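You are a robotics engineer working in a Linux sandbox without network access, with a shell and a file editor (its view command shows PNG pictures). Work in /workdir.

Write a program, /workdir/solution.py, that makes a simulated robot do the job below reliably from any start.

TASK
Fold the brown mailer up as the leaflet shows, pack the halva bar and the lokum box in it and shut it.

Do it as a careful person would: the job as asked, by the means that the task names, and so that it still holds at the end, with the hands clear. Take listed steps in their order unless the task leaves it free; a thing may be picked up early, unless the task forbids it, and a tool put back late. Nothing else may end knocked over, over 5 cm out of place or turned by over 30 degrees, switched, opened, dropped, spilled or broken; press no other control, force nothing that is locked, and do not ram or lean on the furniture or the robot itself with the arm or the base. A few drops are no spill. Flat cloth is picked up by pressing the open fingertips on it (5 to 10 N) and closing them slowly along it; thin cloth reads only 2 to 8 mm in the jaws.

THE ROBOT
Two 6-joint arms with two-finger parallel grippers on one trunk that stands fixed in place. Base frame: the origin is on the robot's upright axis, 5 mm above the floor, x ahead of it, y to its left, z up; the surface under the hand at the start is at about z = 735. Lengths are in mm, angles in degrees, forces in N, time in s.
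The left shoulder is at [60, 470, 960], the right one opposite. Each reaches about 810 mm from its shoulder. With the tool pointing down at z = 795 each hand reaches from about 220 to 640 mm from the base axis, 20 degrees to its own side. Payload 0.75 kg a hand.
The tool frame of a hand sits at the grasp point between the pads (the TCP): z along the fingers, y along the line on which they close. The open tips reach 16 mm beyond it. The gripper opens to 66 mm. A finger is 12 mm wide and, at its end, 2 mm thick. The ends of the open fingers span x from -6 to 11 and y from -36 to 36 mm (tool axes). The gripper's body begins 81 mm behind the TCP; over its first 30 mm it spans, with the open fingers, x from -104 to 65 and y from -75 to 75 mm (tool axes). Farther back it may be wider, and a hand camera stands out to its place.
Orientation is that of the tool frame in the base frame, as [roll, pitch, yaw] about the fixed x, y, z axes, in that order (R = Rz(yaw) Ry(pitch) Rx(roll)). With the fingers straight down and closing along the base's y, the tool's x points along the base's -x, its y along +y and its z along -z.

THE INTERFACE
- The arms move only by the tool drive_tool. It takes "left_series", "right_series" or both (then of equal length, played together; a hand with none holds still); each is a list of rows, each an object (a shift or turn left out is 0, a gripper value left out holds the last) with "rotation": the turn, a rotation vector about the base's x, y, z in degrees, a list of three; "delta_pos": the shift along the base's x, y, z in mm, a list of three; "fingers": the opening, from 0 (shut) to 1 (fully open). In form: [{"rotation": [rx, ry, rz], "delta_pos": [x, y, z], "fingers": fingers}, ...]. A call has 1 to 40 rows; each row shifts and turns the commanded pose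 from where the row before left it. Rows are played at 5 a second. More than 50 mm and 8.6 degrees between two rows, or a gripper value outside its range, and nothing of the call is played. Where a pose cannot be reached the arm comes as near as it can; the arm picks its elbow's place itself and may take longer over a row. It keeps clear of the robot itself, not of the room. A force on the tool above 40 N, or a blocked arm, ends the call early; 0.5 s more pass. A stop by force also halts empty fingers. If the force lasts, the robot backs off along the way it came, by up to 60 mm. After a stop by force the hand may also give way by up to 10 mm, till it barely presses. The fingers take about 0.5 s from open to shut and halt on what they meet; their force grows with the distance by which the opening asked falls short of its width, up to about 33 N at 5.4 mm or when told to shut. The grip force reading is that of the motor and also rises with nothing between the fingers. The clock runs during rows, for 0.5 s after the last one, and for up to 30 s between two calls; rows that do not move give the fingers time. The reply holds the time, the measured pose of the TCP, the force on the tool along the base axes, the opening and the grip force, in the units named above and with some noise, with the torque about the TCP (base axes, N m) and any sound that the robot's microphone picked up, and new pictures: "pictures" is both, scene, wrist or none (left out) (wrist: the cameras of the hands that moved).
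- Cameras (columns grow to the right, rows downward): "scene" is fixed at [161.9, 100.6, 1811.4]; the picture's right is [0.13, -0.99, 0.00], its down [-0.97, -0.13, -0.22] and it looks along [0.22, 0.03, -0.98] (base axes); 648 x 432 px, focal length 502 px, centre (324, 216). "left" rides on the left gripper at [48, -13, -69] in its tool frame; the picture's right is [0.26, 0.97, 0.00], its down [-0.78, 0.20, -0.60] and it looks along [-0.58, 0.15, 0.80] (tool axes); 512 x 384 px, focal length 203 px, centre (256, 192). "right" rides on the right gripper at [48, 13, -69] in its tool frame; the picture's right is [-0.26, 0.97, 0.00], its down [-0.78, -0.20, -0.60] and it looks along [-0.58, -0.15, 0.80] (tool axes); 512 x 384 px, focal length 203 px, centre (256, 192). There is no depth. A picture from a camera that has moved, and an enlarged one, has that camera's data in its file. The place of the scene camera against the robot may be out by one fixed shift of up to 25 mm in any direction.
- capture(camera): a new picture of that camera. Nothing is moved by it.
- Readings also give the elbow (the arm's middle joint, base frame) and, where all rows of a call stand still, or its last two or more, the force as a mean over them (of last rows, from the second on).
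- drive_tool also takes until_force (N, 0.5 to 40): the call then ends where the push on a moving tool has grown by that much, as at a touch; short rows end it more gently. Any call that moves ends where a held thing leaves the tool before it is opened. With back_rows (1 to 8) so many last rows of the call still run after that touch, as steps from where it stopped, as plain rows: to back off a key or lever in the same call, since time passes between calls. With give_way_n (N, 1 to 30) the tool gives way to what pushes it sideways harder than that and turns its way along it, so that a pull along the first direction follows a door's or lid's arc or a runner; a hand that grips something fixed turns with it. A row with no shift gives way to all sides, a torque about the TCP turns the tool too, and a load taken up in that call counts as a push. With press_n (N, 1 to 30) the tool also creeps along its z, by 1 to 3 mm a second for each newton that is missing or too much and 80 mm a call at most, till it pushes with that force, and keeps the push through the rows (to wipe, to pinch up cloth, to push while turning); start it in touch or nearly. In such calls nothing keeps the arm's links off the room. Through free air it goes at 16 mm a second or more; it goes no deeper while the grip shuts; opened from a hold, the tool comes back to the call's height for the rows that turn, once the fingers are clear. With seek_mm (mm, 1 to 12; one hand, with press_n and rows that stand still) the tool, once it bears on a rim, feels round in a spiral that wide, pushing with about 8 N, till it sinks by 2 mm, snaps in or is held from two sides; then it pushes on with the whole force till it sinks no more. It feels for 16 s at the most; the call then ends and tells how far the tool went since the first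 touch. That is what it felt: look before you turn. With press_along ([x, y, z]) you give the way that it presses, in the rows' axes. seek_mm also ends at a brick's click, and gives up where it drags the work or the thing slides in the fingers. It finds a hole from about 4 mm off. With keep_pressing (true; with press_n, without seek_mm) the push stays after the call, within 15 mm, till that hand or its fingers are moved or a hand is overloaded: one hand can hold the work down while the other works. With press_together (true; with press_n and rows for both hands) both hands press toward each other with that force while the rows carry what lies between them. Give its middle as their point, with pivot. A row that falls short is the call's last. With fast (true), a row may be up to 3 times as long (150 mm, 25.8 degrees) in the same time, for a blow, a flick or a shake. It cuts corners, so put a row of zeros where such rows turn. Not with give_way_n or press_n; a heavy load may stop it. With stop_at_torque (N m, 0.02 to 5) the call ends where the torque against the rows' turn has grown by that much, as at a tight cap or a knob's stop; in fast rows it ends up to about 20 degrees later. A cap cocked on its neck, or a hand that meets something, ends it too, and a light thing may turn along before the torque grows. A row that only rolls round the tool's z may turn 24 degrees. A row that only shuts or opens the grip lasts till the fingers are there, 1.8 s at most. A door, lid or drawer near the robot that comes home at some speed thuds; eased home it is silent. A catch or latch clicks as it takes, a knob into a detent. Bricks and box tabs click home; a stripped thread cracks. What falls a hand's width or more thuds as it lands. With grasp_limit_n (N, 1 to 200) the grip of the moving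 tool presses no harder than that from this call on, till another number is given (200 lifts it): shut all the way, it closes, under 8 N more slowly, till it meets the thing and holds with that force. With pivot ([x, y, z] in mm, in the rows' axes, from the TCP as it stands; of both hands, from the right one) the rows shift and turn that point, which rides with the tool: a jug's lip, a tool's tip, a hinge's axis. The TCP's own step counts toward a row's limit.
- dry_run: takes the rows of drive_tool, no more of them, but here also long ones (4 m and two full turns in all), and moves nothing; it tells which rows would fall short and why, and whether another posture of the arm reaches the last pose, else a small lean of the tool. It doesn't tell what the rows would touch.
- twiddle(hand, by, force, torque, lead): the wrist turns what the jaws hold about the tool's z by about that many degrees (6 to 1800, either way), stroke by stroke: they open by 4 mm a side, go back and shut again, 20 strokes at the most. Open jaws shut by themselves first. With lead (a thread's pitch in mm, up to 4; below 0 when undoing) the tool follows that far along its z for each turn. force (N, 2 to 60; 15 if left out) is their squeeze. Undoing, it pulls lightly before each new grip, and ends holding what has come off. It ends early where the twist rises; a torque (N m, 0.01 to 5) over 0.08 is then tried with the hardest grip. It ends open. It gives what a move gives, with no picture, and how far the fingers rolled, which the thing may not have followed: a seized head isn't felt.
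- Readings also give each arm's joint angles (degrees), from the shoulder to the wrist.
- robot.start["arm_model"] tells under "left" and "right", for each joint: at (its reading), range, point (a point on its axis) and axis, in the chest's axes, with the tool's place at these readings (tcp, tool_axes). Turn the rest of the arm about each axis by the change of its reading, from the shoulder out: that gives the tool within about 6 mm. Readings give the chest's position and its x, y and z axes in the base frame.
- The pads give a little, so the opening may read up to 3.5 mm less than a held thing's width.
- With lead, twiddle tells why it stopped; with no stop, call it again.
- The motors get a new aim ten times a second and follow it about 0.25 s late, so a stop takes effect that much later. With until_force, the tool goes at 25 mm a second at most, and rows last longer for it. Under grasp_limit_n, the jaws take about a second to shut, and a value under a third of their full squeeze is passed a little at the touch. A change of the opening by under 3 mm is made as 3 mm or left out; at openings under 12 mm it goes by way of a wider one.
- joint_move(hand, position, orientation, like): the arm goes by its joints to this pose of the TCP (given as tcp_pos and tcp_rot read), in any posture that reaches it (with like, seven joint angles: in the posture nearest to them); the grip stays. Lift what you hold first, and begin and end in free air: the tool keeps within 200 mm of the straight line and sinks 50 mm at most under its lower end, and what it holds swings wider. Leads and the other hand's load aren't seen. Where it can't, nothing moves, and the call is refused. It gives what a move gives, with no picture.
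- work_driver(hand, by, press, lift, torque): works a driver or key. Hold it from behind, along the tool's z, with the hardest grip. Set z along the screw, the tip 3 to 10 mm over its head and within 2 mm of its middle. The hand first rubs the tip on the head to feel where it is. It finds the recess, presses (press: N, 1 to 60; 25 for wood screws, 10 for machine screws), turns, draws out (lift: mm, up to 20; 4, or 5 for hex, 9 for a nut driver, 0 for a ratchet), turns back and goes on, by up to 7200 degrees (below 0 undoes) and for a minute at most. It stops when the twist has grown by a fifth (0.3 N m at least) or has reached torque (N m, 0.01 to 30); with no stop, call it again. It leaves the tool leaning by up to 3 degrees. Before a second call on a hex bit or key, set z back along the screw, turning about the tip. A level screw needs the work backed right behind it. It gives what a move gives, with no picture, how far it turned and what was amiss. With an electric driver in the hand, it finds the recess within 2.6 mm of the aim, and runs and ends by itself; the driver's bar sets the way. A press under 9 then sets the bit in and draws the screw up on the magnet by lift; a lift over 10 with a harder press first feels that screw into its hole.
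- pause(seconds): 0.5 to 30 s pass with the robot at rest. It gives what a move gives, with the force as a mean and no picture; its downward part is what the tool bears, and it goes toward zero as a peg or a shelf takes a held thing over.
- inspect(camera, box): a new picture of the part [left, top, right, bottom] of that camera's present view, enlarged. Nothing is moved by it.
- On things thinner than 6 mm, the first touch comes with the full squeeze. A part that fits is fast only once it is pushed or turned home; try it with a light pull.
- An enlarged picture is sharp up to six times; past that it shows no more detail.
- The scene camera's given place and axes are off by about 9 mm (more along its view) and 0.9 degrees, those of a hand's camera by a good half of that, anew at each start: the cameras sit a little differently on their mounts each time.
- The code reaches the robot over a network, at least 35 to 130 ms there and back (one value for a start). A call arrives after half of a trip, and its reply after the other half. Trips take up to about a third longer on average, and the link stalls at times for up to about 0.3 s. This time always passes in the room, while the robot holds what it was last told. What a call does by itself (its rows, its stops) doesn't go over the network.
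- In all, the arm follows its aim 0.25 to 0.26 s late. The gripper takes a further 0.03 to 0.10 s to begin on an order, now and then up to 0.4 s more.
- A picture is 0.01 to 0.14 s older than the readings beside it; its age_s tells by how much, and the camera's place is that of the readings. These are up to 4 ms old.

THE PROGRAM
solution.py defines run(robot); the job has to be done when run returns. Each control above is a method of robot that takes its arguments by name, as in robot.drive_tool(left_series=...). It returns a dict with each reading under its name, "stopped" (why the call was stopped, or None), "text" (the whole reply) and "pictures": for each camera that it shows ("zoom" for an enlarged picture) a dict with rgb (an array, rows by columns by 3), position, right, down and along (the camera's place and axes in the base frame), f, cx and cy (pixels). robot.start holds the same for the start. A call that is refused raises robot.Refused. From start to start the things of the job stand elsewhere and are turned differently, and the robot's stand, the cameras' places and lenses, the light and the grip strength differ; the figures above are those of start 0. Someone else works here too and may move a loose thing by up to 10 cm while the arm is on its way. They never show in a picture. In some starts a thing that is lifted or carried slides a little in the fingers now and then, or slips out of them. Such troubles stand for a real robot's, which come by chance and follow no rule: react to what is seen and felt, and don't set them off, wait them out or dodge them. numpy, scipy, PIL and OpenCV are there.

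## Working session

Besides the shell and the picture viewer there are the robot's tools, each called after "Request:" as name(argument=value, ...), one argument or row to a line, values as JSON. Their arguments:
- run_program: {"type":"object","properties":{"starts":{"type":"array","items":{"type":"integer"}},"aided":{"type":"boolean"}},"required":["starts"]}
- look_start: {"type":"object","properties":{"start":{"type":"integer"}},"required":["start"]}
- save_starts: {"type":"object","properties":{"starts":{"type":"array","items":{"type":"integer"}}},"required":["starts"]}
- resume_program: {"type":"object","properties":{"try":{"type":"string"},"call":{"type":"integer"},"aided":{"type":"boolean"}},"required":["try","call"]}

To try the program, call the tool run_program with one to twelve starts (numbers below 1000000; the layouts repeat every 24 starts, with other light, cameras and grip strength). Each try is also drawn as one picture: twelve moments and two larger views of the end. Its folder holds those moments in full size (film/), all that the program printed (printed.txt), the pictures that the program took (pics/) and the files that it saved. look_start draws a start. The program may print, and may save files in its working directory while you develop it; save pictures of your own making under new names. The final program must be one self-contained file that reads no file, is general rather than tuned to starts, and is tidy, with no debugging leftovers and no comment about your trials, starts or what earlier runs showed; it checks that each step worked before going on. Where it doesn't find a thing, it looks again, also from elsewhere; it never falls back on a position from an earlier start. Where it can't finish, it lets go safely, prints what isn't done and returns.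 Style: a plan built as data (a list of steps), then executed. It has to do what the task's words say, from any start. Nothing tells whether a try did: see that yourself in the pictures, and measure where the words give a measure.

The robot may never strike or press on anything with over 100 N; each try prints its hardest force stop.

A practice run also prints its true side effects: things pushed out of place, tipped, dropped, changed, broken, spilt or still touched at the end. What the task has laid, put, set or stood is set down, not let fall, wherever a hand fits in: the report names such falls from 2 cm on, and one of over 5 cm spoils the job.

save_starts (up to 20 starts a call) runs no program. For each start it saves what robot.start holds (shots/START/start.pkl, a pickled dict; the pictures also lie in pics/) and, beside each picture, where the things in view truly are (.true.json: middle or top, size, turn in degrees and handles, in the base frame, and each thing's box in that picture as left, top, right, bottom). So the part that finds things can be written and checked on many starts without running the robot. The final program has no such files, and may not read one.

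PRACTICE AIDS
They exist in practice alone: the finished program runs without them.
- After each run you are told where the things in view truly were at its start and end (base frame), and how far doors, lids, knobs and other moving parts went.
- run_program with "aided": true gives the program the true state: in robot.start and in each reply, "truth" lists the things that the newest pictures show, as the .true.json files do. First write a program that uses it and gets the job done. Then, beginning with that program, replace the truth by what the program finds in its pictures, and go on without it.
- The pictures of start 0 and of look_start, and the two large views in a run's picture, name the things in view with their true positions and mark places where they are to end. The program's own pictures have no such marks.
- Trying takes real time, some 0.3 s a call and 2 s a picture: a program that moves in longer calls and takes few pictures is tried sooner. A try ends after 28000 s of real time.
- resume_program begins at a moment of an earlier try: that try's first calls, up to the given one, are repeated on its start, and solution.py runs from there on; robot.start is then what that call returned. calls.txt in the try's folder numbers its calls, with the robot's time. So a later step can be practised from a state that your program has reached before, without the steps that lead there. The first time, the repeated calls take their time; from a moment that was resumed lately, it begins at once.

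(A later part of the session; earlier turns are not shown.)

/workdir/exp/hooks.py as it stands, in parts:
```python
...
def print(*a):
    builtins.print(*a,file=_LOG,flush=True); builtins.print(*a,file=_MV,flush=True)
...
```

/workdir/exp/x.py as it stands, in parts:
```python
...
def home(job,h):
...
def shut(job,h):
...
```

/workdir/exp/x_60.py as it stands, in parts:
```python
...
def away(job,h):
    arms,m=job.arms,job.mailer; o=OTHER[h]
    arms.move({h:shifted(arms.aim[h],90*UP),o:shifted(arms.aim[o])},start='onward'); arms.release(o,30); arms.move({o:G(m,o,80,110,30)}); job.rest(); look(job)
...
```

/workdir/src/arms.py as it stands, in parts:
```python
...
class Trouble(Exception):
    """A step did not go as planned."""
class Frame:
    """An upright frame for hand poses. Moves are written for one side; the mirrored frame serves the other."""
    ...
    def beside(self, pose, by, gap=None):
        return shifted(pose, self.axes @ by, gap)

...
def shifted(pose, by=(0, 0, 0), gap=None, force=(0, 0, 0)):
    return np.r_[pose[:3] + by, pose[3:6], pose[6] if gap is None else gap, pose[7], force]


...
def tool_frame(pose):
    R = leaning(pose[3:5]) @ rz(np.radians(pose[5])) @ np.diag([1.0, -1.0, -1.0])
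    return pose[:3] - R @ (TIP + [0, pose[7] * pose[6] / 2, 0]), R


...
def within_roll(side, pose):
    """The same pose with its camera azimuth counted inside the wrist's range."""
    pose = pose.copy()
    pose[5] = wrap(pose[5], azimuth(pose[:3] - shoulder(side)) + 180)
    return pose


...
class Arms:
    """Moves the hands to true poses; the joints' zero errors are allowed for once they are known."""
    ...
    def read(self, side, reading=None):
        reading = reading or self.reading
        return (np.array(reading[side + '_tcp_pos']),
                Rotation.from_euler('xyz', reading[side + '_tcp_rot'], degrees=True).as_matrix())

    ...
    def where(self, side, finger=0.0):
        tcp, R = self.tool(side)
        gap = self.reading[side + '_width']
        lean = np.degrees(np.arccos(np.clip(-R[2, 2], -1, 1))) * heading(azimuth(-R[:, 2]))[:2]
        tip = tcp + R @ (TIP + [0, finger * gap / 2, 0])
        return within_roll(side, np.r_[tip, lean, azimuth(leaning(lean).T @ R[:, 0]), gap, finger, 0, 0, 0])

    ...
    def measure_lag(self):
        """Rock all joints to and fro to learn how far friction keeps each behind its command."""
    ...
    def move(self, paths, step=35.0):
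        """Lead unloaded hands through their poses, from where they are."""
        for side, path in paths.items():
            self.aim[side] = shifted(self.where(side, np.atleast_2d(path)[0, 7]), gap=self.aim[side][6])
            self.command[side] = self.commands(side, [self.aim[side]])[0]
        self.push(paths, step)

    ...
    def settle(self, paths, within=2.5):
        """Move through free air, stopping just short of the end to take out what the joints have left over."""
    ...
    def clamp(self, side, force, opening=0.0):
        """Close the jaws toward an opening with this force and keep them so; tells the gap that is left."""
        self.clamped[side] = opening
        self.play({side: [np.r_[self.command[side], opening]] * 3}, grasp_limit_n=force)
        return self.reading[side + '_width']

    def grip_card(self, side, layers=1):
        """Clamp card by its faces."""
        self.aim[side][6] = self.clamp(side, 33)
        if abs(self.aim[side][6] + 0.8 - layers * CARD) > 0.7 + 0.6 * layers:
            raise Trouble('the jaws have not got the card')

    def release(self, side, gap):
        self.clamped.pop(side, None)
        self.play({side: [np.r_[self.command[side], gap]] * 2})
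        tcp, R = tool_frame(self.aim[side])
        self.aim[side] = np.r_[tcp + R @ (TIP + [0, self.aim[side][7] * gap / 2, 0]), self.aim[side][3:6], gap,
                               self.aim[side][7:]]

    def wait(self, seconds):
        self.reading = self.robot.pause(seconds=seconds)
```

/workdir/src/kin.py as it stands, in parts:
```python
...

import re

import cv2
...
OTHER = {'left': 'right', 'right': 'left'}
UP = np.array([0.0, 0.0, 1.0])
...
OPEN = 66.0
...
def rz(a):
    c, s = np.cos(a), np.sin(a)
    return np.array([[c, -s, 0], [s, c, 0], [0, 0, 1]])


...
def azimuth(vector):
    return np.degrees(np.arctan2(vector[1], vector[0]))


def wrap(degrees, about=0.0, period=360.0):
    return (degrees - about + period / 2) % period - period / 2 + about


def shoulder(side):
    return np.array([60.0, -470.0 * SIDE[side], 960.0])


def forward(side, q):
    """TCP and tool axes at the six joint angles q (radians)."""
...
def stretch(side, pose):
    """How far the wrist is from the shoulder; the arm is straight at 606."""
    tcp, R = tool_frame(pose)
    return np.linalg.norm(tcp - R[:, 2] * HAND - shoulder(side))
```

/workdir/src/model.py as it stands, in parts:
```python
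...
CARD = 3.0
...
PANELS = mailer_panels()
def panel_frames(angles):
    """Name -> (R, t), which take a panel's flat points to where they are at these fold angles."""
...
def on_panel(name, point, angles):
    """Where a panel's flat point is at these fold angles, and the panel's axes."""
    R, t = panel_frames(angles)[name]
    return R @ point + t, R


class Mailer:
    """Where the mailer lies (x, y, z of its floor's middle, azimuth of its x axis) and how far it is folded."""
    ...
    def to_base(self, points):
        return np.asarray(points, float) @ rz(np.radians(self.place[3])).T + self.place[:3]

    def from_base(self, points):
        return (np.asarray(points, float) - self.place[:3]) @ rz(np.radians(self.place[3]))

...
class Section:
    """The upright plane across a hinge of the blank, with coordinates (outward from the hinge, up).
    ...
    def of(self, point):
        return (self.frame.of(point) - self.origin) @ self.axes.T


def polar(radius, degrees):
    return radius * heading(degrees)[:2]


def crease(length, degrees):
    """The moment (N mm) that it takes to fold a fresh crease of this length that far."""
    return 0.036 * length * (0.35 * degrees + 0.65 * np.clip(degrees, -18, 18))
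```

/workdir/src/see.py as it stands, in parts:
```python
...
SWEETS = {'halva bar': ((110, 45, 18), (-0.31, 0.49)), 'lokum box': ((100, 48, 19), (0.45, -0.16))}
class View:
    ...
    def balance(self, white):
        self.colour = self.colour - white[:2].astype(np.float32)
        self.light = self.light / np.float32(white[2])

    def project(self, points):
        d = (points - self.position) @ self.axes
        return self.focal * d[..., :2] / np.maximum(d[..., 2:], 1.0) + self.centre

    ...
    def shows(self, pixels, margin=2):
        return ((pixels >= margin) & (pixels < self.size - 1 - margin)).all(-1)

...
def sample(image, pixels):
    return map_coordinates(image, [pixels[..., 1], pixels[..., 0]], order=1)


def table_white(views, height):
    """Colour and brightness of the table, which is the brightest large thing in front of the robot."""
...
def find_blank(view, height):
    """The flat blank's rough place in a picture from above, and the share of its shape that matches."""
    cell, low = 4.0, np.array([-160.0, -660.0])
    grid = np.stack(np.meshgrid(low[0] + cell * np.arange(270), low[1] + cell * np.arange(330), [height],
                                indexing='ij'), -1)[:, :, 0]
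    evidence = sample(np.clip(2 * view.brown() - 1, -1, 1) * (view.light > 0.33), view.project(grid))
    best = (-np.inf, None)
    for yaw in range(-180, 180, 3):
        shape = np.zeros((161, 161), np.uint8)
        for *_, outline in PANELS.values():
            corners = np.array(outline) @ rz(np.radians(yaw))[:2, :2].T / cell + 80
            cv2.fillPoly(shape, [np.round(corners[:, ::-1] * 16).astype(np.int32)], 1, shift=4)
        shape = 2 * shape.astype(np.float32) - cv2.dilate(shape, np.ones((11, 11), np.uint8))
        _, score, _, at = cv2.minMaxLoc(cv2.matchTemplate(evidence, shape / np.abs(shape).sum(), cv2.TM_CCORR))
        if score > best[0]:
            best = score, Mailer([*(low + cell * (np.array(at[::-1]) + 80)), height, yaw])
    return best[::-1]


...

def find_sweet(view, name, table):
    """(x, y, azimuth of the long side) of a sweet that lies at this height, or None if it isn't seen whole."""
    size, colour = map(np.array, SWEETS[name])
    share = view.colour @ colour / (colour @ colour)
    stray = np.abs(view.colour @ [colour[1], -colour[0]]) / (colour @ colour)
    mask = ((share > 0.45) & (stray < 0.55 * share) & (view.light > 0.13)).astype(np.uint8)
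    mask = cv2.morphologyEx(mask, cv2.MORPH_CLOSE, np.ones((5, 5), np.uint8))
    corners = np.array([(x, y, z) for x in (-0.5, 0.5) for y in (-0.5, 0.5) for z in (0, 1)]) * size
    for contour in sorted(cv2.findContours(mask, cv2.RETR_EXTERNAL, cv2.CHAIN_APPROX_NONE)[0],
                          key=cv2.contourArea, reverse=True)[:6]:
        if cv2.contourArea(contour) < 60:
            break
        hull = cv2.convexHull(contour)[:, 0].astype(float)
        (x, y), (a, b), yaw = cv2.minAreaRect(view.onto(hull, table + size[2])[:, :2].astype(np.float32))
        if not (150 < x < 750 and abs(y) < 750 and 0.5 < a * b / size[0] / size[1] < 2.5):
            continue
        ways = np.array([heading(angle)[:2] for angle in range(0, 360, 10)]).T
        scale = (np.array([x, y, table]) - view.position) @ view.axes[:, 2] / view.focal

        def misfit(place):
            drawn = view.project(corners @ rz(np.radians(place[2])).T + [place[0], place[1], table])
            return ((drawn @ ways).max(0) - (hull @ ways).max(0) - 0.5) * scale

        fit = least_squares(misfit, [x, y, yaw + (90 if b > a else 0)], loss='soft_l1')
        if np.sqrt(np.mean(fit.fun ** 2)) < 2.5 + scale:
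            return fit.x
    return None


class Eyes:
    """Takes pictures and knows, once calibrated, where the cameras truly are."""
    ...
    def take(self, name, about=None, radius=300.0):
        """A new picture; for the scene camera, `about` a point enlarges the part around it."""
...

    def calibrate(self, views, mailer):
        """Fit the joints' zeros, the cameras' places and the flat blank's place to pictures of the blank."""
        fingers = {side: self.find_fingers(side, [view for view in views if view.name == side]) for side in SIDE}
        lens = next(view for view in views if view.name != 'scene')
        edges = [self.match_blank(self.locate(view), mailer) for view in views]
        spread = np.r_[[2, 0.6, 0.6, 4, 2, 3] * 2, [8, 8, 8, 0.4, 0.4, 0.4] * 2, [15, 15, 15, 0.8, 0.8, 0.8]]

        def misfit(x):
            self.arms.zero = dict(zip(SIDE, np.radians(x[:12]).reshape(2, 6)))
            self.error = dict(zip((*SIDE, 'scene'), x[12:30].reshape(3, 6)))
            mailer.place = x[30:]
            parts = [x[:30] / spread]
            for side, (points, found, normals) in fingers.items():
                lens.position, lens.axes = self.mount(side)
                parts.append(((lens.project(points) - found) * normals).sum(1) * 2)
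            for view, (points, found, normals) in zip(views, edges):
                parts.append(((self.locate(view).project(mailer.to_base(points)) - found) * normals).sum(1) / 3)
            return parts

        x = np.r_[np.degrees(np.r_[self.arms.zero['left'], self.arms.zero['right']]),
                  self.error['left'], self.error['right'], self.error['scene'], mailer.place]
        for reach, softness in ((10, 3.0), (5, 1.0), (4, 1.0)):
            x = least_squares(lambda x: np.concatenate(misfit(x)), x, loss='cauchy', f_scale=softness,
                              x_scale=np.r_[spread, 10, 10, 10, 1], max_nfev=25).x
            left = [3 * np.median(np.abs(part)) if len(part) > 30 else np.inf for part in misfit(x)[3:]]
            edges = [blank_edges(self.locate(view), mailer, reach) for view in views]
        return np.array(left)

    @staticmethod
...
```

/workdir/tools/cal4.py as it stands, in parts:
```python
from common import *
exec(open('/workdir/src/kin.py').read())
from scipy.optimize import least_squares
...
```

```bash
cd /workdir && cat > src/job.py <<'EOF'


# ---------------------------------------------------------------- the job

ROUGH_TABLE = 737.0
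TABLE, FLOOR = -CARD / 2, CARD / 2  # heights in the mailer's frame
SETTING_TIME = 9.0  # a fold that is held this long springs back least

# Where the mailer is worked on: x, y and azimuth, written for a lid that points toward the right hand.
LIFTING, FOLDING, RAISING, FACING = (350, -50, -162), (345, 150, -172), (345, -30, -172), (352, 0, -90)


def sliding_paths(stages):
    """Fingertip paths on two small panels that take the blank through as many of these stages as can be."""
    spots = [(s * x, y, FLOOR) for s in (-1, 1) for x, y in ((120, -88), (135, 0), (195, 0), (120, 88), (112, 190))]
    tracks = [np.array([stage.to_base(spot) for stage in stages]) for spot in spots]

    def poses(side, track):
        ways = np.gradient(track, axis=0)
        ways /= np.linalg.norm(ways, axis=1, keepdims=True) + 0.2
        return [BASE.pose(point, polar(15, -100 * SIDE[side]), force=3.6 * way - 8 * UP)
                for point, way in zip(track, ways)]

    room = {side: [np.minimum([570 - stretch(side, pose) for pose in poses(side, track)], track[:, 0] - 255)
                   for track in tracks] for side in SIDE}
    choices = []
    for i, left in enumerate(tracks):
        for j, right in enumerate(tracks):
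            margin = np.minimum.accumulate(np.min([room['left'][i], room['right'][j], (left - right)[:, 1] - 170], 0))
            count = int((margin > 0).sum())
            choices.append((count, margin[count - 1], i, j))
    count, _, i, j = max(choices)
    if count < 2:
        raise Trouble('the blank is out of reach')
    return {'left': poses('left', tracks[i][:count]), 'right': poses('right', tracks[j][:count])}


class WallGrip:
    """A hand's hold on the faces of the front wall, and the place to which it has brought the mailer."""

    def __init__(self, side, place, along, tilt, radius):
        self.side, self.place, self.along, self.tilt, self.radius = side, place, along, tilt, radius

    def pose(self, angle, place=None, out=0.0, gap=CARD, force=(0, 0), lift=0.0):
        """A `lift` tips the mailer about the foot of its back wall."""
        half = Mailer(self.place if place is None else place).half(self.side)
        return Section(half, 'front', -1, self.along, self.tilt).pose(
            polar(self.radius + out, angle) + (-lift ** 2 / 236, lift), 90 - angle, gap, 0, force)


class SweetGrip:
    """How the nearer hand takes a sweet across its width: upright if it can, else leaning toward its shoulder."""

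    def __init__(self, place, table):
        self.side = 'left' if place[1] > 0 else 'right'
        middle = np.array([*place[:2], table])
        self.frame = Frame(middle, rz(np.radians(wrap(place[2], azimuth(shoulder(self.side) - middle), 180))))
        toward = azimuth(self.frame.of(shoulder(self.side)))
        for amount in range(41):
            self.lean = np.clip(polar(amount, toward), (0, -10), (40, 10))
            if stretch(self.side, self.pose(0)) < 568:
                break

    def pose(self, height, gap=OPEN):
        return self.frame.pose((0, 0, 7 + 0.2 * abs(self.lean[1]) + height), self.lean, 0, gap)


class Job:
    def __init__(self, robot):
        self.arms = Arms(robot)
        self.eyes = Eyes(robot, self.arms)
        self.mailer = Mailer((340, 0, ROUGH_TABLE, -90))
        self.lid_hand = None
        self.grip = None
        self.sweets = {}

    @property
    def table(self):
        return self.mailer.place[2] + TABLE

    def station(self, x, y, yaw, side=None):
        s = SIDE[side or self.lid_hand]
        return np.array([x, s * y, self.mailer.place[2], s * (yaw + 90) - 90])

    def is_at(self, place, distance, angle):
        off = self.mailer.place - place
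        return np.linalg.norm(off[:2]) < distance and abs(off[3]) < angle

    # ------------------------------------------------------------ looking

    def middle(self):
        corners = self.mailer.corners()
        return (corners.min(0) + corners.max(0)) / 2

    def stand_back(self, *sides):
        """Bring free hands to where their cameras see the mailer from both sides."""
        y = np.clip(self.middle()[1], -130, 130)
        posts = {side: OWN[side].pose((335, SIDE[side] * y - 255, self.table + 185), (0, -35), -105, OPEN)
                 for side in sides or SIDE if side not in self.arms.clamped}
        posts = {side: [post] * 2 for side, post in posts.items()
                 if np.abs(self.arms.aim[side] - within_roll(side, post)).max() > 20}
        if posts:
            self.arms.move(posts, 45)

    def calibrate(self):
        """Look at the flat blank from several sides to learn where the hands and the cameras truly are."""
        arms, eyes = self.arms, self.eyes
        rest = {side: OWN[side].pose((330, -300, 900), (0, -10), 240, OPEN) for side in SIDE}
        arms.move(rest, 45)
        arms.measure_lag()
        views = [eyes.take('scene', np.array([360, 0, ROUGH_TABLE]), 300)]
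        for side in SIDE:
            for point, lean, toward, camera in (((330, -150, 880), 0, 0, 250), ((290, -60, 840), 40, -80, 180),
                                                ((300, -20, 860), 0, 0, 160), ((360, -60, 860), 25, 170, 215),
                                                ((420, -120, 870), 0, 0, 330), ((380, -130, 840), 25, -45, 290)):
                arms.move({side: [OWN[side].pose(point, polar(lean, toward), camera, OPEN)] * 3}, 45)
                views.append(eyes.take(side))
            arms.move({side: rest[side]}, 45)
        self.mailer = eyes.calibrate(views, ROUGH_TABLE)
        self.lid_hand = 'right' if self.mailer.place[3] < -90 else 'left'

    def look(self, expected=()):
        """Find the mailer's place and folds anew; `expected` names hinges that should have moved, and to where."""
        self.stand_back()
        middle = self.middle()
        radius = 60 + (np.abs(self.mailer.corners() - middle)[:, :2] / (1, 1.4)).max()
        views = [self.eyes.take('scene', middle, radius), *map(self.eyes.take, SIDE)]
        self.mailer = track(self.mailer, views, dict(expected))

    # ------------------------------------------------------------ the sweets

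    def survey(self, side):
        """Pictures of one hand's half of the table."""
        for x, y, camera in ((330, -380, 195), (470, -330, 195), (420, -470, 140), (400, -230, 260)):
            self.arms.move({side: [OWN[side].pose((x, y, self.table + 250), (0, 0), camera, OPEN)] * 2}, 45)
            yield self.eyes.take(side)

    def seek(self, name):
        """Search for a sweet from above, then with the hands' cameras."""
        def views():
            yield self.eyes.take('scene')
            for side in sorted(SIDE, key=lambda side: SIDE[side] * self.sweets.get(name, (0, 0))[1]):
                yield from self.survey(side)
                self.stand_back()

        for view in views():
            place = find_sweet(view, name, self.table)
            if place is not None:
                self.stand_back()
                return place
        raise Trouble(f'the {name} is nowhere to be seen')

    def hover(self, name):
        """Bring a hand over a sweet, following it until the hand's camera finds it right below."""
        place = self.sweets.get(name)
        for _ in range(5):
            self.sweets[name] = self.seek(name) if place is None else place
            grip = SweetGrip(self.sweets[name], self.table)
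            self.arms.move({grip.side: [grip.pose(150), grip.pose(95), grip.pose(95)]})
            place = find_sweet(self.eyes.take(grip.side), name, self.table)
            if place is not None and np.linalg.norm((place - self.sweets[name])[:2]) < 25:
                self.sweets[name] = place
                return SweetGrip(place, self.table)
        raise Trouble(f'the {name} is not where it was seen')

    def pick_up(self, name):
        arms, grip = self.arms, self.hover(name)
        side = grip.side
        arms.settle({side: [grip.pose(55), grip.pose(23)]})
        if not shows_sweet(self.eyes.take(side), name, self.sweets[name], self.table):
            raise Trouble(f'the {name} has been moved')
        arms.push({side: grip.pose(0)})
        arms.aim[side][6] = arms.clamp(side, 4)
        if abs(arms.aim[side][6] - SWEETS[name][0][1]) > 6:
            raise Trouble(f'the jaws have not got the {name}')
        return grip, arms.aim[side][6]

    def folding_ground(self):
        """Outlines of the parts of the table that the blank and the hand at its flap will sweep."""
        stops = [self.mailer.place] + [self.station(*place) for place in (LIFTING, FOLDING, RAISING)]
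        shapes = [Mailer(place).corners() for a, b in zip(stops, stops[1:]) for place in np.linspace(a, b, 7)]
        half = Mailer(stops[-1]).half(self.lid_hand)
        shapes.append(np.array([half.pose((x, y, 0))[:3] for x in (10, 60) for y in (280, 400)]))
        return [cv2.convexHull(shape[:, :2].astype(np.float32)) for shape in shapes]

    def set_aside(self, name):
        """Move a sweet that lies in the way of the folding to a bare part of the table."""
        arms, ground = self.arms, self.folding_ground()

        def is_clear(place, margin):
            return SweetGrip(place, self.table).lean[0] < 8 and all(
                cv2.pointPolygonTest(shape, point[:2].tolist(), True) < -margin
                for point in sweet_points(name, place, self.table) for shape in ground)

        side = self.hover(name).side
        if not is_clear(self.sweets[name], 22):
            start, views = self.sweets[name], list(self.survey(side))
            spots = [np.array([x, -SIDE[side] * y, yaw])
                     for x in range(290, 540, 15) for y in range(250, 580, 15) for yaw in (0, 45, 90, 135)]
            spots.sort(key=lambda spot: np.linalg.norm((spot - start)[:2]))
            spot = next((spot for margin in (45, 25, 5) for spot in spots if is_clear(spot, 32)
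                         and is_bare(views, name, sweet_points(name, spot, self.table, margin))), None)
            if spot is None:
                raise Trouble(f'there is no room to set the {name} aside')
            (grip, width), goal = self.pick_up(name), SweetGrip(spot, self.table)
            goal.lean = grip.lean * (1, 0)
            arms.push({side: [grip.pose(20, width), goal.pose(20, width)]})
            self.sweets[name] = spot
            arms.push({side: goal.pose(-0.5, width)}, 8)
            arms.release(side, OPEN)
            arms.push({side: goal.pose(60)})
            self.hover(name)
            if not is_clear(self.sweets[name], 15):
                raise Trouble(f'the {name} still lies in the way')
        self.stand_back()

    def is_packed(self, name, side, level):
        """Look into the box for a sweet that lies on this level."""
        half = self.mailer.half(side)
        self.arms.move({side: [half.pose((x, -30, 120), (0, -3), 0, OPEN) for x in (150, 0, 0)]})
        place = find_sweet(self.eyes.take(side), name, self.mailer.place[2] + level)
        self.arms.move({side: half.pose((150, -35, 120), (0, -3), 0, OPEN)})
        return place is not None and (np.abs(self.mailer.from_base(sweet_points(name, place, 0))[:, :2])
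                                      < (84, 52)).all()

    def pack(self, name, level):
        """Lay a sweet in the middle of the box, at this height over its floor."""
        arms, (grip, width) = self.arms, self.pick_up(name)
        side, half = grip.side, self.mailer.half(grip.side)

        def over(x, y, z, gap=width):
            return half.pose((x, y, z), (grip.lean[0], -3), 0, gap)

        arms.push({side: [grip.pose(20, width), over(195, -35, 26), over(175, -35, 92), over(0, -20, 90)]})
        arms.settle({side: [over(0, -16, 90), over(0, -7, 76)]})
        arms.push({side: over(0, -7, FLOOR + level + 7.5)}, 15)
        arms.release(side, width + 7)
        arms.push({side: [over(0, -8, 70, width + 7), over(0, -30, 110, width + 7)]})
        if not self.is_packed(name, side, FLOOR + level):
            raise Trouble(f'the {name} is not seen in the box')

    # ------------------------------------------------------------ the front and back walls

    def slide_blank(self):
        """Slide and turn the flat blank under one fingertip of each hand, till each hand has one end of it."""
        goal = self.station(*LIFTING)
        for _ in range(8):
            if self.is_at(goal, 12, 5):
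                return
            paths = sliding_paths([Mailer(place) for place in np.linspace(self.mailer.place, goal, 11)])
            self.arms.settle({side: [shifted(path[0], 50 * UP), shifted(path[0], 5 * UP)]
                              for side, path in paths.items()}, 4)
            self.arms.push({side: [shifted(path[0]), shifted(path[0], force=-8 * UP), *path,
                                   shifted(path[-1], force=-8 * UP), shifted(path[-1]), shifted(path[-1], 40 * UP)]
                            for side, path in paths.items()}, 12)
            self.look()
        raise Trouble('the blank does not slide into place')

    def pinch_up(self, name, camera, length):
        """Bend a flat panel up: pinch it between its edge and its crease, and lean the hand over the crease."""
        arms, side, angle = self.arms, self.lid_hand, max(self.mailer[name], 0)
        section = Section(self.mailer.half(side), name, camera, 35)
        edge = polar(length, angle)[0]
        gap = min(OPEN, edge + 7)
        arms.settle({side: [section.pose((edge + 4, z), 2.6, gap, 1) for z in (90, TABLE + 5)]})
        arms.push({side: [section.pose((edge + 4, TABLE), 2.6, gap, 1),
                          section.pose((edge + 3, TABLE), 2.6, gap, 1, (0, -14))]})
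        gap = arms.clamp(side, 20, edge - 6)
        pivot = section.of(arms.where(side, -arms.aim[side][7])[:3])

        def leant(lean, gap=gap, press=14, up=0):
            return section.pose(pivot + (0, up + polar(2, -lean)[1]), lean, gap, -1, (0, -press))

        arms.aim[side] = leant(2.6)
        with contextlib.suppress(Trouble):
            arms.push({side: [leant(lean) for lean in (1, -1, -6, -20, angle - 55)]})
            arms.push({side: leant(angle - 35)})
        arms.release(side, OPEN)
        arms.push({side: [leant(angle - 30, OPEN, 0), leant(angle - 20, OPEN, 0, 12), leant(0, OPEN, 0, 90)]})

    def take_front_wall(self, side, along=-35, tilt=10, radius=38):
        if self.grip is None:
            grip, angle = WallGrip(side, self.mailer.place, along, tilt, radius), max(self.mailer['front'], 36)
            self.arms.settle({side: [shifted(grip.pose(angle, out=52, gap=44), 60 * UP),
                                     grip.pose(angle, out=42, gap=44), grip.pose(angle, gap=30)]})
            self.arms.grip_card(side)
            self.grip = grip
        return self.grip

    def leave_front_wall(self, angle):
        grip, self.grip = self.grip, None
        self.arms.release(grip.side, 32)
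        self.arms.move({grip.side: grip.pose(angle, out=125, gap=32)})

    def fold_front_wall(self):
        """Fold the front wall far over, so that it springs back upright, and keep hold of it."""
        arms, grip = self.arms, self.take_front_wall(OTHER[self.lid_hand])
        start, folding, raising = grip.place, self.station(*FOLDING), self.station(*RAISING)
        arms.push({grip.side: [
            grip.pose(max(angle, self.mailer['front']), start + share * (folding - start), force=(0, -press))
            for share, angle, press in ((0, 45, 2), (0.25, 60, 3), (0.5, 75, 3), (0.75, 90, 4), (1, 105, 4),
                                        (1, 120, 4), (1, 140, 5), (1, 149, 6))]})
        arms.wait(SETTING_TIME)
        arms.push({grip.side: [grip.pose(angle, folding + share * (raising - folding), force=(0, -press))
                               for share, angle, press in ((0, 120, 3), (0.2, 100, 2), (0.5, 88, 1), (1, 86, 0))]})
        self.mailer.place = grip.place = raising

    def carry(self, side, goal):
        """Slide the mailer to a place by its front wall, and keep hold of that."""
        grip = self.take_front_wall(side)
        if np.abs(goal - grip.place).max() > 1:
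            self.arms.push({grip.side: [grip.pose(88, place) for place in np.linspace(grip.place, goal, 6)]})
            self.mailer.place = grip.place = goal
        return grip

    def raise_back_wall(self):
        """Lift the lid by its flap and push it toward the held front wall, which raises the back wall."""
        arms, side = self.arms, self.lid_hand
        grip, half = self.carry(OTHER[side], self.station(*RAISING)), self.mailer.half(side)
        flap, back = Section(half, 'flap', -1, 35), Section(half, 'back', -1, 35)
        arms.settle({side: [flap.pose((70, 110), 52, 44), flap.pose(polar(75, 36), 52, 44),
                            flap.pose(polar(24, 38), 52, 24)]})
        arms.grip_card(side)

        def swing(*stages):
            paths = {side: [], grip.side: []}
            for angle, push in stages:
                slope = angle + np.interp(angle, (0, 15, 30, 60), (36, 12, -6, -20))
                point = polar(177, angle) + polar(24, slope) - (2.5 * push * polar(1, angle)[1] ** 2, 0)
                paths[side].append(back.pose(point, 90 - slope, CARD, 0, (-push, 0)))
                paths[grip.side].append(grip.pose(86, force=(-push, 0)))
            arms.push(paths)

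        swing((8, 0), (18, 1), (30, 2), (45, 3), (60, 4), (78, 4.3), (98, 4.2))
        arms.wait(SETTING_TIME)
        swing((78, 2.6), (62, 1.3), (54, 0))
        arms.release(side, 40)
        arms.move({side: back.pose(polar(265, 50), 52, 40)})

    def fold_back_wall(self):
        """Push the back wall far over with the fingertips, while the other hand pulls the front wall aside."""
        arms, side = self.arms, self.lid_hand
        grip = self.carry(OTHER[side], self.station(*RAISING))
        back = Section(self.mailer.half(side), 'back', -1, 35)

        def swing(*stages):
            paths = {side: [], grip.side: []}
            for angle, effort in stages:
                force = effort * polar(min(crease(190, angle), 6.8 * (angle - 44)) / 60, angle + 105)
                point = polar(np.interp(angle, (90, 140), (76, 62)), angle) + polar(4, angle - 90)
                paths[side].append(back.pose(point, np.interp(angle, (70, 100, 160), (70, 50, 15)), force=force))
                paths[grip.side].append(grip.pose(np.interp(angle, (85, 120), (90, 52)), force=(force[0], 0)))
            arms.push(paths, 12)

        arms.move({side: [back.pose(point, lean) for point, lean in (
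            ((245, 170), 50), ((200, 130), 53), ((170, 25), 53), ((80, 20), 55), ((56, 56), 70))]})
        swing(*((angle, 1) for angle in (60, 72, 85, 100, 112, 120, 128)))
        arms.wait(SETTING_TIME)
        swing(*((angle, (angle - 80) / 55) for angle in (120, 110, 100, 80)))
        arms.push({side: back.pose((100, 100), 60)}, 12)
        arms.move({side: back.pose((190, 130), 55)})

    def face_robot(self):
        """Turn the mailer so that each hand has one side of it, unless it lies so."""
        goal = self.station(*FACING)
        for _ in range(4):
            if self.is_at(goal, 50, 6) and abs(self.mailer.place[0] - goal[0]) < 22:
                return
            self.carry('left' if self.mailer.place[3] < -90 else 'right', goal)
            self.leave_front_wall(88)
            self.look()
        raise Trouble('the mailer does not stay in its place')

    # ------------------------------------------------------------ the ears and the side walls

    def fold_ears(self, side):
        """Sweep one side's ears far in with the fingertips, while the other hand pins the floor down."""
        self.face_robot()
        arms, mailer, holder, half = self.arms, self.mailer, OTHER[side], self.mailer.half(side)

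        def at_ear(wall, angle, effort=1.0, off=0.0):
            height = (59 + np.interp(angle, (0, 140), (24, 13))) * PANELS[wall][2][1]
            point, R = on_panel(f'right {wall} ear', (133, height, -7 - off),
                                {wall: np.interp(angle, (0, 50), (mailer[wall], 90)), f'right {wall} ear': angle})
            lean = polar(40, -0.13 * angle) if wall == 'back' else polar(35, 10)
            return half.pose(point, lean, -20, force=1.6 * effort * min(1, angle / 30) * R[:, 2])

        pin = half.pose((-38, -5, CARD), (-20, 0), 0, OPEN)
        arms.settle({holder: [half.beside(pin, (-90, -20, 135)), shifted(pin, 110 * UP), shifted(pin, 4 * UP)]})
        arms.push({holder: [pin, shifted(pin, force=-21 * UP)]})
        for wall in ('back', 'front'):
            start, end = at_ear(wall, 0, 0, 28), at_ear(wall, 68, 0)
            arms.settle({side: [half.beside(start, (45, 0, 90)), half.beside(start, (35, 0, 0)), start]}, 4)
            arms.push({side: [at_ear(wall, angle) for angle in np.linspace(0, 151, 7)]}, 15)
            arms.wait(SETTING_TIME)
            arms.push({side: [at_ear(wall, 126, 0.5), at_ear(wall, 101, 0), end, shifted(end, 80 * UP)]})
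        arms.push({holder: [pin, shifted(pin, 10 * UP), shifted(pin, 110 * UP), half.beside(pin, (-90, -20, 135))]})

    def raise_side_wall(self, side):
        """Tip the mailer up by its front wall, reach under a side panel, and sweep that upright."""
        self.face_robot()
        arms, holder = self.arms, OTHER[side]
        grip = self.take_front_wall(holder, 35, 20, 28)
        self.mailer.place = grip.place = self.station(355, 35, -90, side)

        def under(point, lean, along=-28, push=0):
            return Section(self.mailer.half(side), 'right outer', -1, along).pose(point, lean, force=(-push, 0))

        arms.push({holder: grip.pose(88, lift=52)}, 15)
        arms.settle({side: [under((160, 130), 42), under((146, 9), 42)]})
        arms.push({side: [under((114, 9), 42), under((105, 30), 45)]}, 15)
        arms.push({holder: [grip.pose(89), grip.pose(90, force=(0, -12))]})
        arms.push({side: [under((80, 60), 48, -8), under((45, 89), 48, -3, 1), under((-11, 103), 48, -3, 2)]}, 15)
        arms.push({side: [under((55, 100), 48, -3), under((105, 100), 48, -3), under((130, 160), 40, -3)],
                   holder: grip.pose(90)})
        self.leave_front_wall(90)

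    def at_side_wall(self, side, point, lean=0.0, gap=0.0, force=(0, 0)):
        """The inner fingertip of a hand whose jaws straddle its side wall."""
        return Section(self.mailer.half(side), 'right outer', 1, -3, -15).pose(point, lean, gap, -1, force)

    def at_back_ear(self, side, back, gap=CARD, press=0.0):
        """A grip on a folded back ear while the back wall stands at this angle."""
        ear = self.mailer[side + ' back ear']
        y, z = (59, 0) + polar(21, back) + polar(34, back + 90)
        return self.mailer.half(side).pose((95 + polar(34, ear)[0], y, z), polar(back - 65, -ear), 180 - ear, gap,
                                           force=-press * UP)

    def hold_side(self, side):
        """Hold the mailer by its closed side wall, or else by the back ear, which also pulls the back wall upright.

        Gives the pose that holds it firmest.
        """
        arms, half, back = self.arms, self.mailer.half(side), self.mailer['back']
        if self.mailer[side + ' outer'] > 75:
            arms.settle({side: [self.at_side_wall(side, (-20, z), 0, 34) for z in (130, 75, 14)]})
            arms.grip_card(side, 3)
            arms.aim[side] = self.at_side_wall(side, (-8, 14), 0, 9)
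            arms.push({side: shifted(arms.aim[side], force=-10 * UP)})
            return arms.aim[side]
        start = self.at_back_ear(side, back, 30)
        arms.settle({side: [half.beside(start, (0, -40, 130)), half.beside(start, (0, -15, 50)), start]})
        arms.grip_card(side)
        arms.push({side: [self.at_back_ear(side, (back + 82) / 2, press=5), self.at_back_ear(side, 82, press=12)]}, 12)
        return self.at_back_ear(side, 88, press=14)

    def close_side_wall(self, side):
        """Roll a side wall over the ears, squeeze it shut and drag its tabs down into their slots."""
        self.face_robot()
        arms, holder = self.arms, OTHER[side]
        firm = self.hold_side(holder)
        self.look({'back': max(self.mailer['back'], 82)})
        at = functools.partial(self.at_side_wall, side)
        arms.settle({side: [at((135, 150), 15), at((125, 50), 15)]})
        for paths in ({side: [at((88, 66), 15), at((50, 90), 15, 15, (-1, 0))]},
                      {side: [at((4, 100), 20, 35, (-1, 0)), at((-30, 93), 22, 58, (-2, -1))]},
                      {holder: firm},
                      {side: at((-46, 69), 18, 54, (-1, -2))},
                      {side: [at((-48, 45), 8, 52, (0, -2)), at((-42, 25), 3, 45, (0, -2))]},
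                      {side: [at((-33, 16), 0, 36, (0, -2)), at((-26, 12), 0, 28, (0, -1))]}):
            arms.push(paths, 10)
        self.seat_tabs(side)
        arms.push({side: at((-15, 12), 0, 24), holder: shifted(firm)})
        arms.release(holder, 30)
        arms.push({hand: self.mailer.half(hand).beside(arms.aim[hand], (0, -30, 125)) for hand in SIDE})

    def seat_tabs(self, side):
        """A hard squeeze brings the tabs over their slots; under a light one the inner wall can be dragged down."""
        arms, at, clicks = self.arms, functools.partial(self.at_side_wall, side), self.arms.clicks
        for squeeze in (14, 17, 12):
            arms.clamp(side, 33)
            arms.push({side: at((-9, 16), 0, 11, (0, 2))}, 6)
            arms.release(side, arms.reading[side + '_width'] + 5)
            arms.clamp(side, squeeze)
            for drag in (8, 15, 21):
                if arms.clicks < clicks + 2:
                    arms.push({side: at((-9, 14), 0, 11, (0, -drag))}, 2)
            arms.push({side: at((-9, 12), 0, 11, (0, -4))})
            if arms.clicks >= clicks + 2:
                break
        arms.release(side, 24)

    def press_ridges(self):
        """Press both side walls down on their top edges, so that the tabs go all the way home."""
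        self.face_robot()

        def on_ridges(*stages):
            return {side: [self.mailer.half(side).pose((91, -5, z), (8, -12), 180, 40, force=-press * UP)
                           for z, press in stages] for side in SIDE}

        self.arms.settle(on_ridges((130, 0), (72, 0)))
        self.arms.push(on_ridges((66, 0), (66, 20), (66, 20)), 5)
        self.arms.push(on_ridges((68, 0), (130, 0)))

    # ------------------------------------------------------------ the lid

    def fold_wing(self, side):
        """Sweep a wing far in with the fingertips, while the other hand holds the upright lid from above."""
        self.face_robot()
        arms, angles, holder = self.arms, self.mailer.angles, OTHER[side]
        half, other = self.mailer.half(side), self.mailer.half(holder)
        spot, lid = on_panel('lid', (15, 222, 0), angles)

        def at_lid(out, gap, press=0.0):
            return other.pose(spot + out * (lid[:, 1] + (0.36, 0, 0)), (20, 90 - angles['back'] - angles['lid']), 180,
                              gap, force=-press * lid[:, 1])

        def at_wing(angle, effort=1.0, off=0.0):
            point, R = on_panel('right wing', (127, 197, -np.interp(angle, (0, 90), (9, 6)) - off),
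                                {**angles, 'right wing': angle})
            return half.pose(point, (28, np.interp(angle, (0, 90, 150), (0, -3, -14))), -90,
                             force=3 * effort * min(1, angle / 60) * R[:, 2])

        clear = other.beside(at_lid(100, 40), (110, -90, 0))
        arms.settle({holder: [clear, at_lid(90, 40), at_lid(0, 30)]})
        arms.grip_card(holder)
        arms.push({holder: at_lid(0, CARD, 12)})
        start, end = at_wing(0, 0, 16), at_wing(70, 0)
        arms.settle({side: [half.beside(at_wing(0, 0, -80), (110, 0, 90)), half.beside(start, (70, 0, 40)), start]}, 4)
        arms.push({side: [at_wing(angle) for angle in np.linspace(0, 150, 7)]}, 15)
        arms.wait(SETTING_TIME)
        arms.push({side: [at_wing(125, 0.5), at_wing(100, 0), end, half.beside(end, (70, 0, 60))]})
        arms.push({holder: at_lid(0, CARD)})
        arms.release(holder, 30)
        arms.push({holder: [at_lid(90, 30), clear]})

    def fold_flap(self, side):
        """Take the flap from the side with a level hand, and roll it and the lid forward."""
        self.face_robot()
        arms, mailer, half = self.arms, self.mailer, self.mailer.half(side)
        now = mailer['lid'], mailer['flap']

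        def at_flap(lid, flap, press=0.0, gap=CARD, x=66.0, lean=90.0):
            point, _ = on_panel('flap', (x, 267.5, 0), {**mailer.angles, 'lid': lid, 'flap': flap})
            slope = mailer['back'] - 90 + lid
            return half.pose(point, (lean, 0), 180 + slope + flap, gap,
                             force=press * np.array([0, polar(0.3, slope)[1], -1]))

        arms.settle({side: [at_flap(*now, 0, 40, 190, 50), at_flap(*now, 0, 40, 140), at_flap(*now, 0, 36, 96)]})
        arms.push({side: at_flap(*now, 0, 30)})
        arms.grip_card(side)
        arms.push({side: [at_flap(*np.maximum(now, angles), press) for *angles, press in (
            (*now, 4), (2, 20, 6), (4, 45, 6), (12, 60, 5), (25, 70, 4), (40, 85, 3), (56, 100, 3))]}, 12)
        arms.wait(SETTING_TIME)
        arms.push({side: [at_flap(48, 82, 1), at_flap(40, 62)]}, 12)
        arms.release(side, 20)
        arms.push({side: [at_flap(40, 62, 0, 20, 150), shifted(at_flap(40, 62, 0, 20, 200, 45), 40 * UP)]})

    def shut_lid(self, side):
        """With open jaws across the lid's front edge, bend the flap in behind the front wall and press the lid down.

        The other hand's fingertips keep the box from sliding away.
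        """
        self.face_robot()
        arms, mailer, stop, half = self.arms, self.mailer, OTHER[side], self.mailer.half(side)
        sag = 90 - mailer['back']

        def across(slope, flap, slack=6.0, tuck=0.0, press=0.0):
            angles = {**mailer.angles, 'lid': slope + sag, 'flap': flap}
            (on_flap, _), (R, t) = on_panel('flap', (0, 272.5, -2), angles), panel_frames(angles)['lid']
            _, y, z = (on_flap - t) @ R
            on_lid = R @ (0, y - np.sqrt(64 ** 2 - (z + 2 + slack) ** 2), -2 - slack) + t
            inward = (0, 59, 61) - on_flap
            return half.pose((on_lid + on_flap) / 2, (28, -1.04 * azimuth((on_lid - on_flap)[1:])), 0, 64,
                             force=tuck * inward / np.linalg.norm(inward) + press * R[:, 2])

        def on_lid(slope, lean, press=0.0):
            point, R = on_panel('lid', (0, 178.5, -2), {**mailer.angles, 'lid': slope + sag})
            return half.pose(point + (0, *polar(33, 180 - lean)), (28, lean), 0, OPEN, force=press * R[:, 2])

        def behind(y, z, x=0.0, push=0.0):
            return mailer.half(stop).pose((x, y, z), (55, 18), -90, force=(0, -push, 0))

        slope, flap = mailer['lid'] - sag, mailer['flap']
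        arms.settle({side: [shifted(across(slope, flap), z * UP) for z in (70, 10)],
                     stop: [behind(100, 130, 100), behind(85, 50), behind(70, 48)]})
        for stages in (((slope, flap, 6, 0), (min(slope + 12, 48), flap, 6, 0.5, 0.4), (48, 70, 6, 1.8, 0.5),
                        (52, 90, 5, 2.8, 0.6), (54, 109, 1, 3.4, 0.8)), ((60, 110, 0, 2.5, 2), (68, 110, 0, 2.2, 2.5))):
            arms.push({side: [across(*stage) for stage in stages],
                       stop: [behind(68, 48, push=max(0, stage[3] - 1) if stage[2] else 0) for stage in stages]}, 8)
        arms.push({side: [on_lid(72, -8, 3), on_lid(76, 2, 3.5)], stop: behind(74, 48)}, 12)
        arms.push({side: [on_lid(83, 8, 4), on_lid(90, 10, 5), on_lid(91, 10, 10)]}, 10)
        arms.wait(SETTING_TIME)
        arms.push({side: [on_lid(88, 10), shifted(on_lid(88, 10), 80 * UP)], stop: [behind(85, 50), behind(100, 130)]})

    # ------------------------------------------------------------ when something goes wrong

    def let_go(self):
        """Take the load off both hands, set down what they carry, and draw them back along their fingers."""
        arms, self.grip = self.arms, None
        for side in SIDE:
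            with contextlib.suppress(Trouble):
                pose = arms.where(side)
                arms.aim[side][6] = pose[6]
                arms.move({side: pose})
                if side in arms.clamped:
                    arms.release(side, min(pose[6] + 20, OPEN))
        for side in SIDE:
            with contextlib.suppress(Trouble):
                pose = arms.where(side)
                if np.linalg.norm(self.mailer.corners() - pose[:3], axis=1).min() < 110 or pose[2] < self.table + 80:
                    arms.move({side: shifted(pose, -100 * tool_frame(pose)[1][:, 2])}, 20)
EOF
cat > src/plan.py <<'EOF'


# ---------------------------------------------------------------- the plan

class Step(NamedTuple):
    """`folds` gives, for the hinges that the step works on, the least, the usual and the greatest angle after it."""
    name: str
    action: Callable
    arguments: tuple = ()
    folds: dict = {}
    tries: int = 3


def ears(side):
    return {f'{side} {wall} ear': (72, 87, 110) for wall in ('front', 'back')}


def side_wall(side):
    return {side + ' outer': (82, 90, 98), side + ' top': (60, 82, 105), side + ' inner': (75, 98, 120)}


PLAN = [
    Step('find the mailer', Job.calibrate),
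    Step('make room beside the halva bar', Job.set_aside, ('halva bar',), tries=5),
    Step('make room beside the lokum box', Job.set_aside, ('lokum box',), tries=5),
    Step('turn the blank sideways', Job.slide_blank),
    Step('lift the edge of the front wall', Job.pinch_up, ('front', 1, 61), {'front': (22, 27, 100)}, 7),
    Step('lift the edge of the flap', Job.pinch_up, ('flap', -1, 55), {'flap': (22, 27, 60)}, 7),
    Step('fold up the front wall', Job.fold_front_wall, (), {'front': (75, 86, 100)}),
    Step('raise the back wall', Job.raise_back_wall, (), {'back': (40, 51, 100), 'flap': (-25, -3, 45)}),
    Step('fold up the back wall', Job.fold_back_wall, (), {'back': (62, 70, 100)}),
    Step('fold in the left ears', Job.fold_ears, ('left',), ears('left')),
    Step('fold in the right ears', Job.fold_ears, ('right',), ears('right')),
    Step('fold up the right outer wall', Job.raise_side_wall, ('right',), {'right outer': (30, 42, 70)}),
    Step('fold up the left outer wall', Job.raise_side_wall, ('left',), {'left outer': (30, 42, 70)}),
    Step('lock the left inner wall', Job.close_side_wall, ('left',), side_wall('left')),
    Step('lock the right inner wall', Job.close_side_wall, ('right',), side_wall('right')),
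    Step('press the side walls home', Job.press_ridges, (), {**side_wall('left'), **side_wall('right')}),
    Step('pack the halva bar', Job.pack, ('halva bar', 0), tries=6),
    Step('pack the lokum box', Job.pack, ('lokum box', 18), tries=6),
    Step('fold in the right wing', Job.fold_wing, ('right',), {'right wing': (82, 91, 115)}),
    Step('fold in the left wing', Job.fold_wing, ('left',), {'left wing': (82, 91, 115)}),
    Step('fold the flap', Job.fold_flap, ('right',), {'lid': (15, 32, 55), 'flap': (45, 56, 90)}),
    Step('shut the lid', Job.shut_lid, ('left',), {'lid': (86, 91, 100), 'flap': (80, 88, 105)}),
]


def carry_out(job, step):
    """Try a step until the pictures show that it has worked."""
    expected = {name: usual for name, (_, usual, _) in step.folds.items()}
    for _ in range(step.tries):
        try:
            step.action(job, *step.arguments)
            job.look(expected)
            if all(least <= job.mailer[name] <= most for name, (least, _, most) in step.folds.items()):
                return True
        except Trouble as trouble:
            print(f'{step.name}: {trouble}')
            job.let_go()
            job.look(expected)
    return False


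def run(robot):
    job = Job(robot)
    for number, step in enumerate(PLAN):
        if not carry_out(job, step):
            print('Not done:', '; '.join(step.name for step in PLAN[number:]))
            return
    print('The mailer is folded, packed and shut.')
EOF
cat > src/track.py <<'EOF'


def track(mailer, views, expected):
    return mailer
EOF
python3 - <<'EOF'
k=open('/workdir/src/kin.py').read()
k=k.replace("import re\n","import contextlib\nimport functools\nimport re\nfrom typing import Callable, NamedTuple\n")
open('/workdir/src/kin.py','w').write(k)
s=open('/workdir/src/see.py').read()
i=s.index('def find_sweet'); j=s.index('    corners = np.array([(x, y, z) for x in (-0.5')
s=s[:i]+'''def sweet_mask(view, name):
    colour = np.array(SWEETS[name][1])
    share = view.colour @ colour / (colour @ colour)
    stray = np.abs(view.colour @ [colour[1], -colour[0]]) / (colour @ colour)
    mask = ((share > 0.45) & (stray < 0.55 * share) & (view.light > 0.13)).astype(np.uint8)
    return cv2.morphologyEx(mask, cv2.MORPH_CLOSE, np.ones((5, 5), np.uint8))


def sweet_points(name, place, height, margin=0.0):
    """A grid of points over the ground plan of a sweet, grown by a margin."""
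    half = np.array(SWEETS[name][0]) / 2 + margin
    grid = np.array([(x, y, 0) for x in np.linspace(-1, 1, 9) for y in np.linspace(-1, 1, 5)])
    return grid * half @ rz(np.radians(place[2])).T + (*place[:2], height)


def shows_sweet(view, name, place, table):
    """Whether a sweet's colour shows all round the rim of its top, if it lies at this place."""
    pixels = view.project(sweet_points(name, place, table + SWEETS[name][0][2], -4))
    near = cv2.dilate(sweet_mask(view, name), np.ones((15, 15), np.uint8))
    return sample(near, pixels[view.shows(pixels)]).mean() > 0.85


def is_bare(views, name, points):
    """Whether each of these points shows nothing but the table, or this sweet, in one of the pictures."""
    bare = np.zeros(len(points), bool)
    for view in views:
        bare |= sample(view.bare | sweet_mask(view, name), view.project(points)) > 0
    return bare.all()


def find_sweet(view, name, table):
    """(x, y, azimuth of the long side) of a sweet that lies at this height, or None if it isn't seen whole."""
    size, mask = np.array(SWEETS[name][0]), sweet_mask(view, name)
'''+s[j:]
s=s.replace('''def is_bare(views, name, points):
    """Whether each of these points shows nothing but the table, or this sweet, in one of the pictures."""
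    bare = np.zeros(len(points), bool)
    for view in views:
        bare |= sample(view.bare | sweet_mask(view, name), view.project(points)) > 0
    return bare.all()
''','''def bare_table(views, name):
    """A test of whether points all show nothing but the table, or this sweet, in one of these pictures."""
    masks = [((np.linalg.norm(view.colour, axis=-1) < 0.12) & (view.light > 0.45))
             | cv2.dilate(sweet_mask(view, name), np.ones((9, 9), np.uint8)) for view in views]
    return lambda points: np.max([sample(mask, view.project(points)) for mask, view in zip(masks, views)], 0).all()
''')
s=s.replace('''    def calibrate(self, views, mailer):
        """Fit the joints' zeros, the cameras' places and the flat blank's place to pictures of the blank."""
''','''    def calibrate(self, views, height):
        """Fit the joints' zeros, the cameras' places and the flat blank's place to pictures of the blank."""
        for name in self.error:
            same = [view for view in views if view.name == name]
            if name not in self.white:
                self.white[name] = table_white(same, height)
                for view in same:
                    view.balance(self.white[name])
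        mailer, match = find_blank(views[0], height)
        if match < 0.4:
            raise Trouble('the flat mailer is not to be seen')
''').replace('''        return np.array(left)
''','''        if np.sum(np.array(left) < 1.0) < len(views) - 2:
            raise Trouble('the pictures of the mailer do not agree')
        return mailer
''').replace("for yaw in range(-180, 180, 3):","for yaw in range(-270, 90, 3):")
open('/workdir/src/see.py','w').write(s)
EOF
grep -h -A2 "== 0" runs/061*/out.txt | cut -c1-200
```

```text
== 0 find the mailer (call 1, 0.0 s)
0.79 2.7562013209252925
== 1 slide (call 33, 62.1 s)
--
== 0 find the mailer (call 1, 0.0 s)
0.78 5.563150975808026
== 1 slide (call 33, 59.1 s)
--
== 0 find the mailer (call 1, 0.0 s)
0.65 4.359171919422523
== 1 slide (call 33, 61.6 s)
--
== 0 find the mailer (call 1, 0.0 s)
0.84 4.929759752332365
== 1 slide (call 33, 59.1 s)
```

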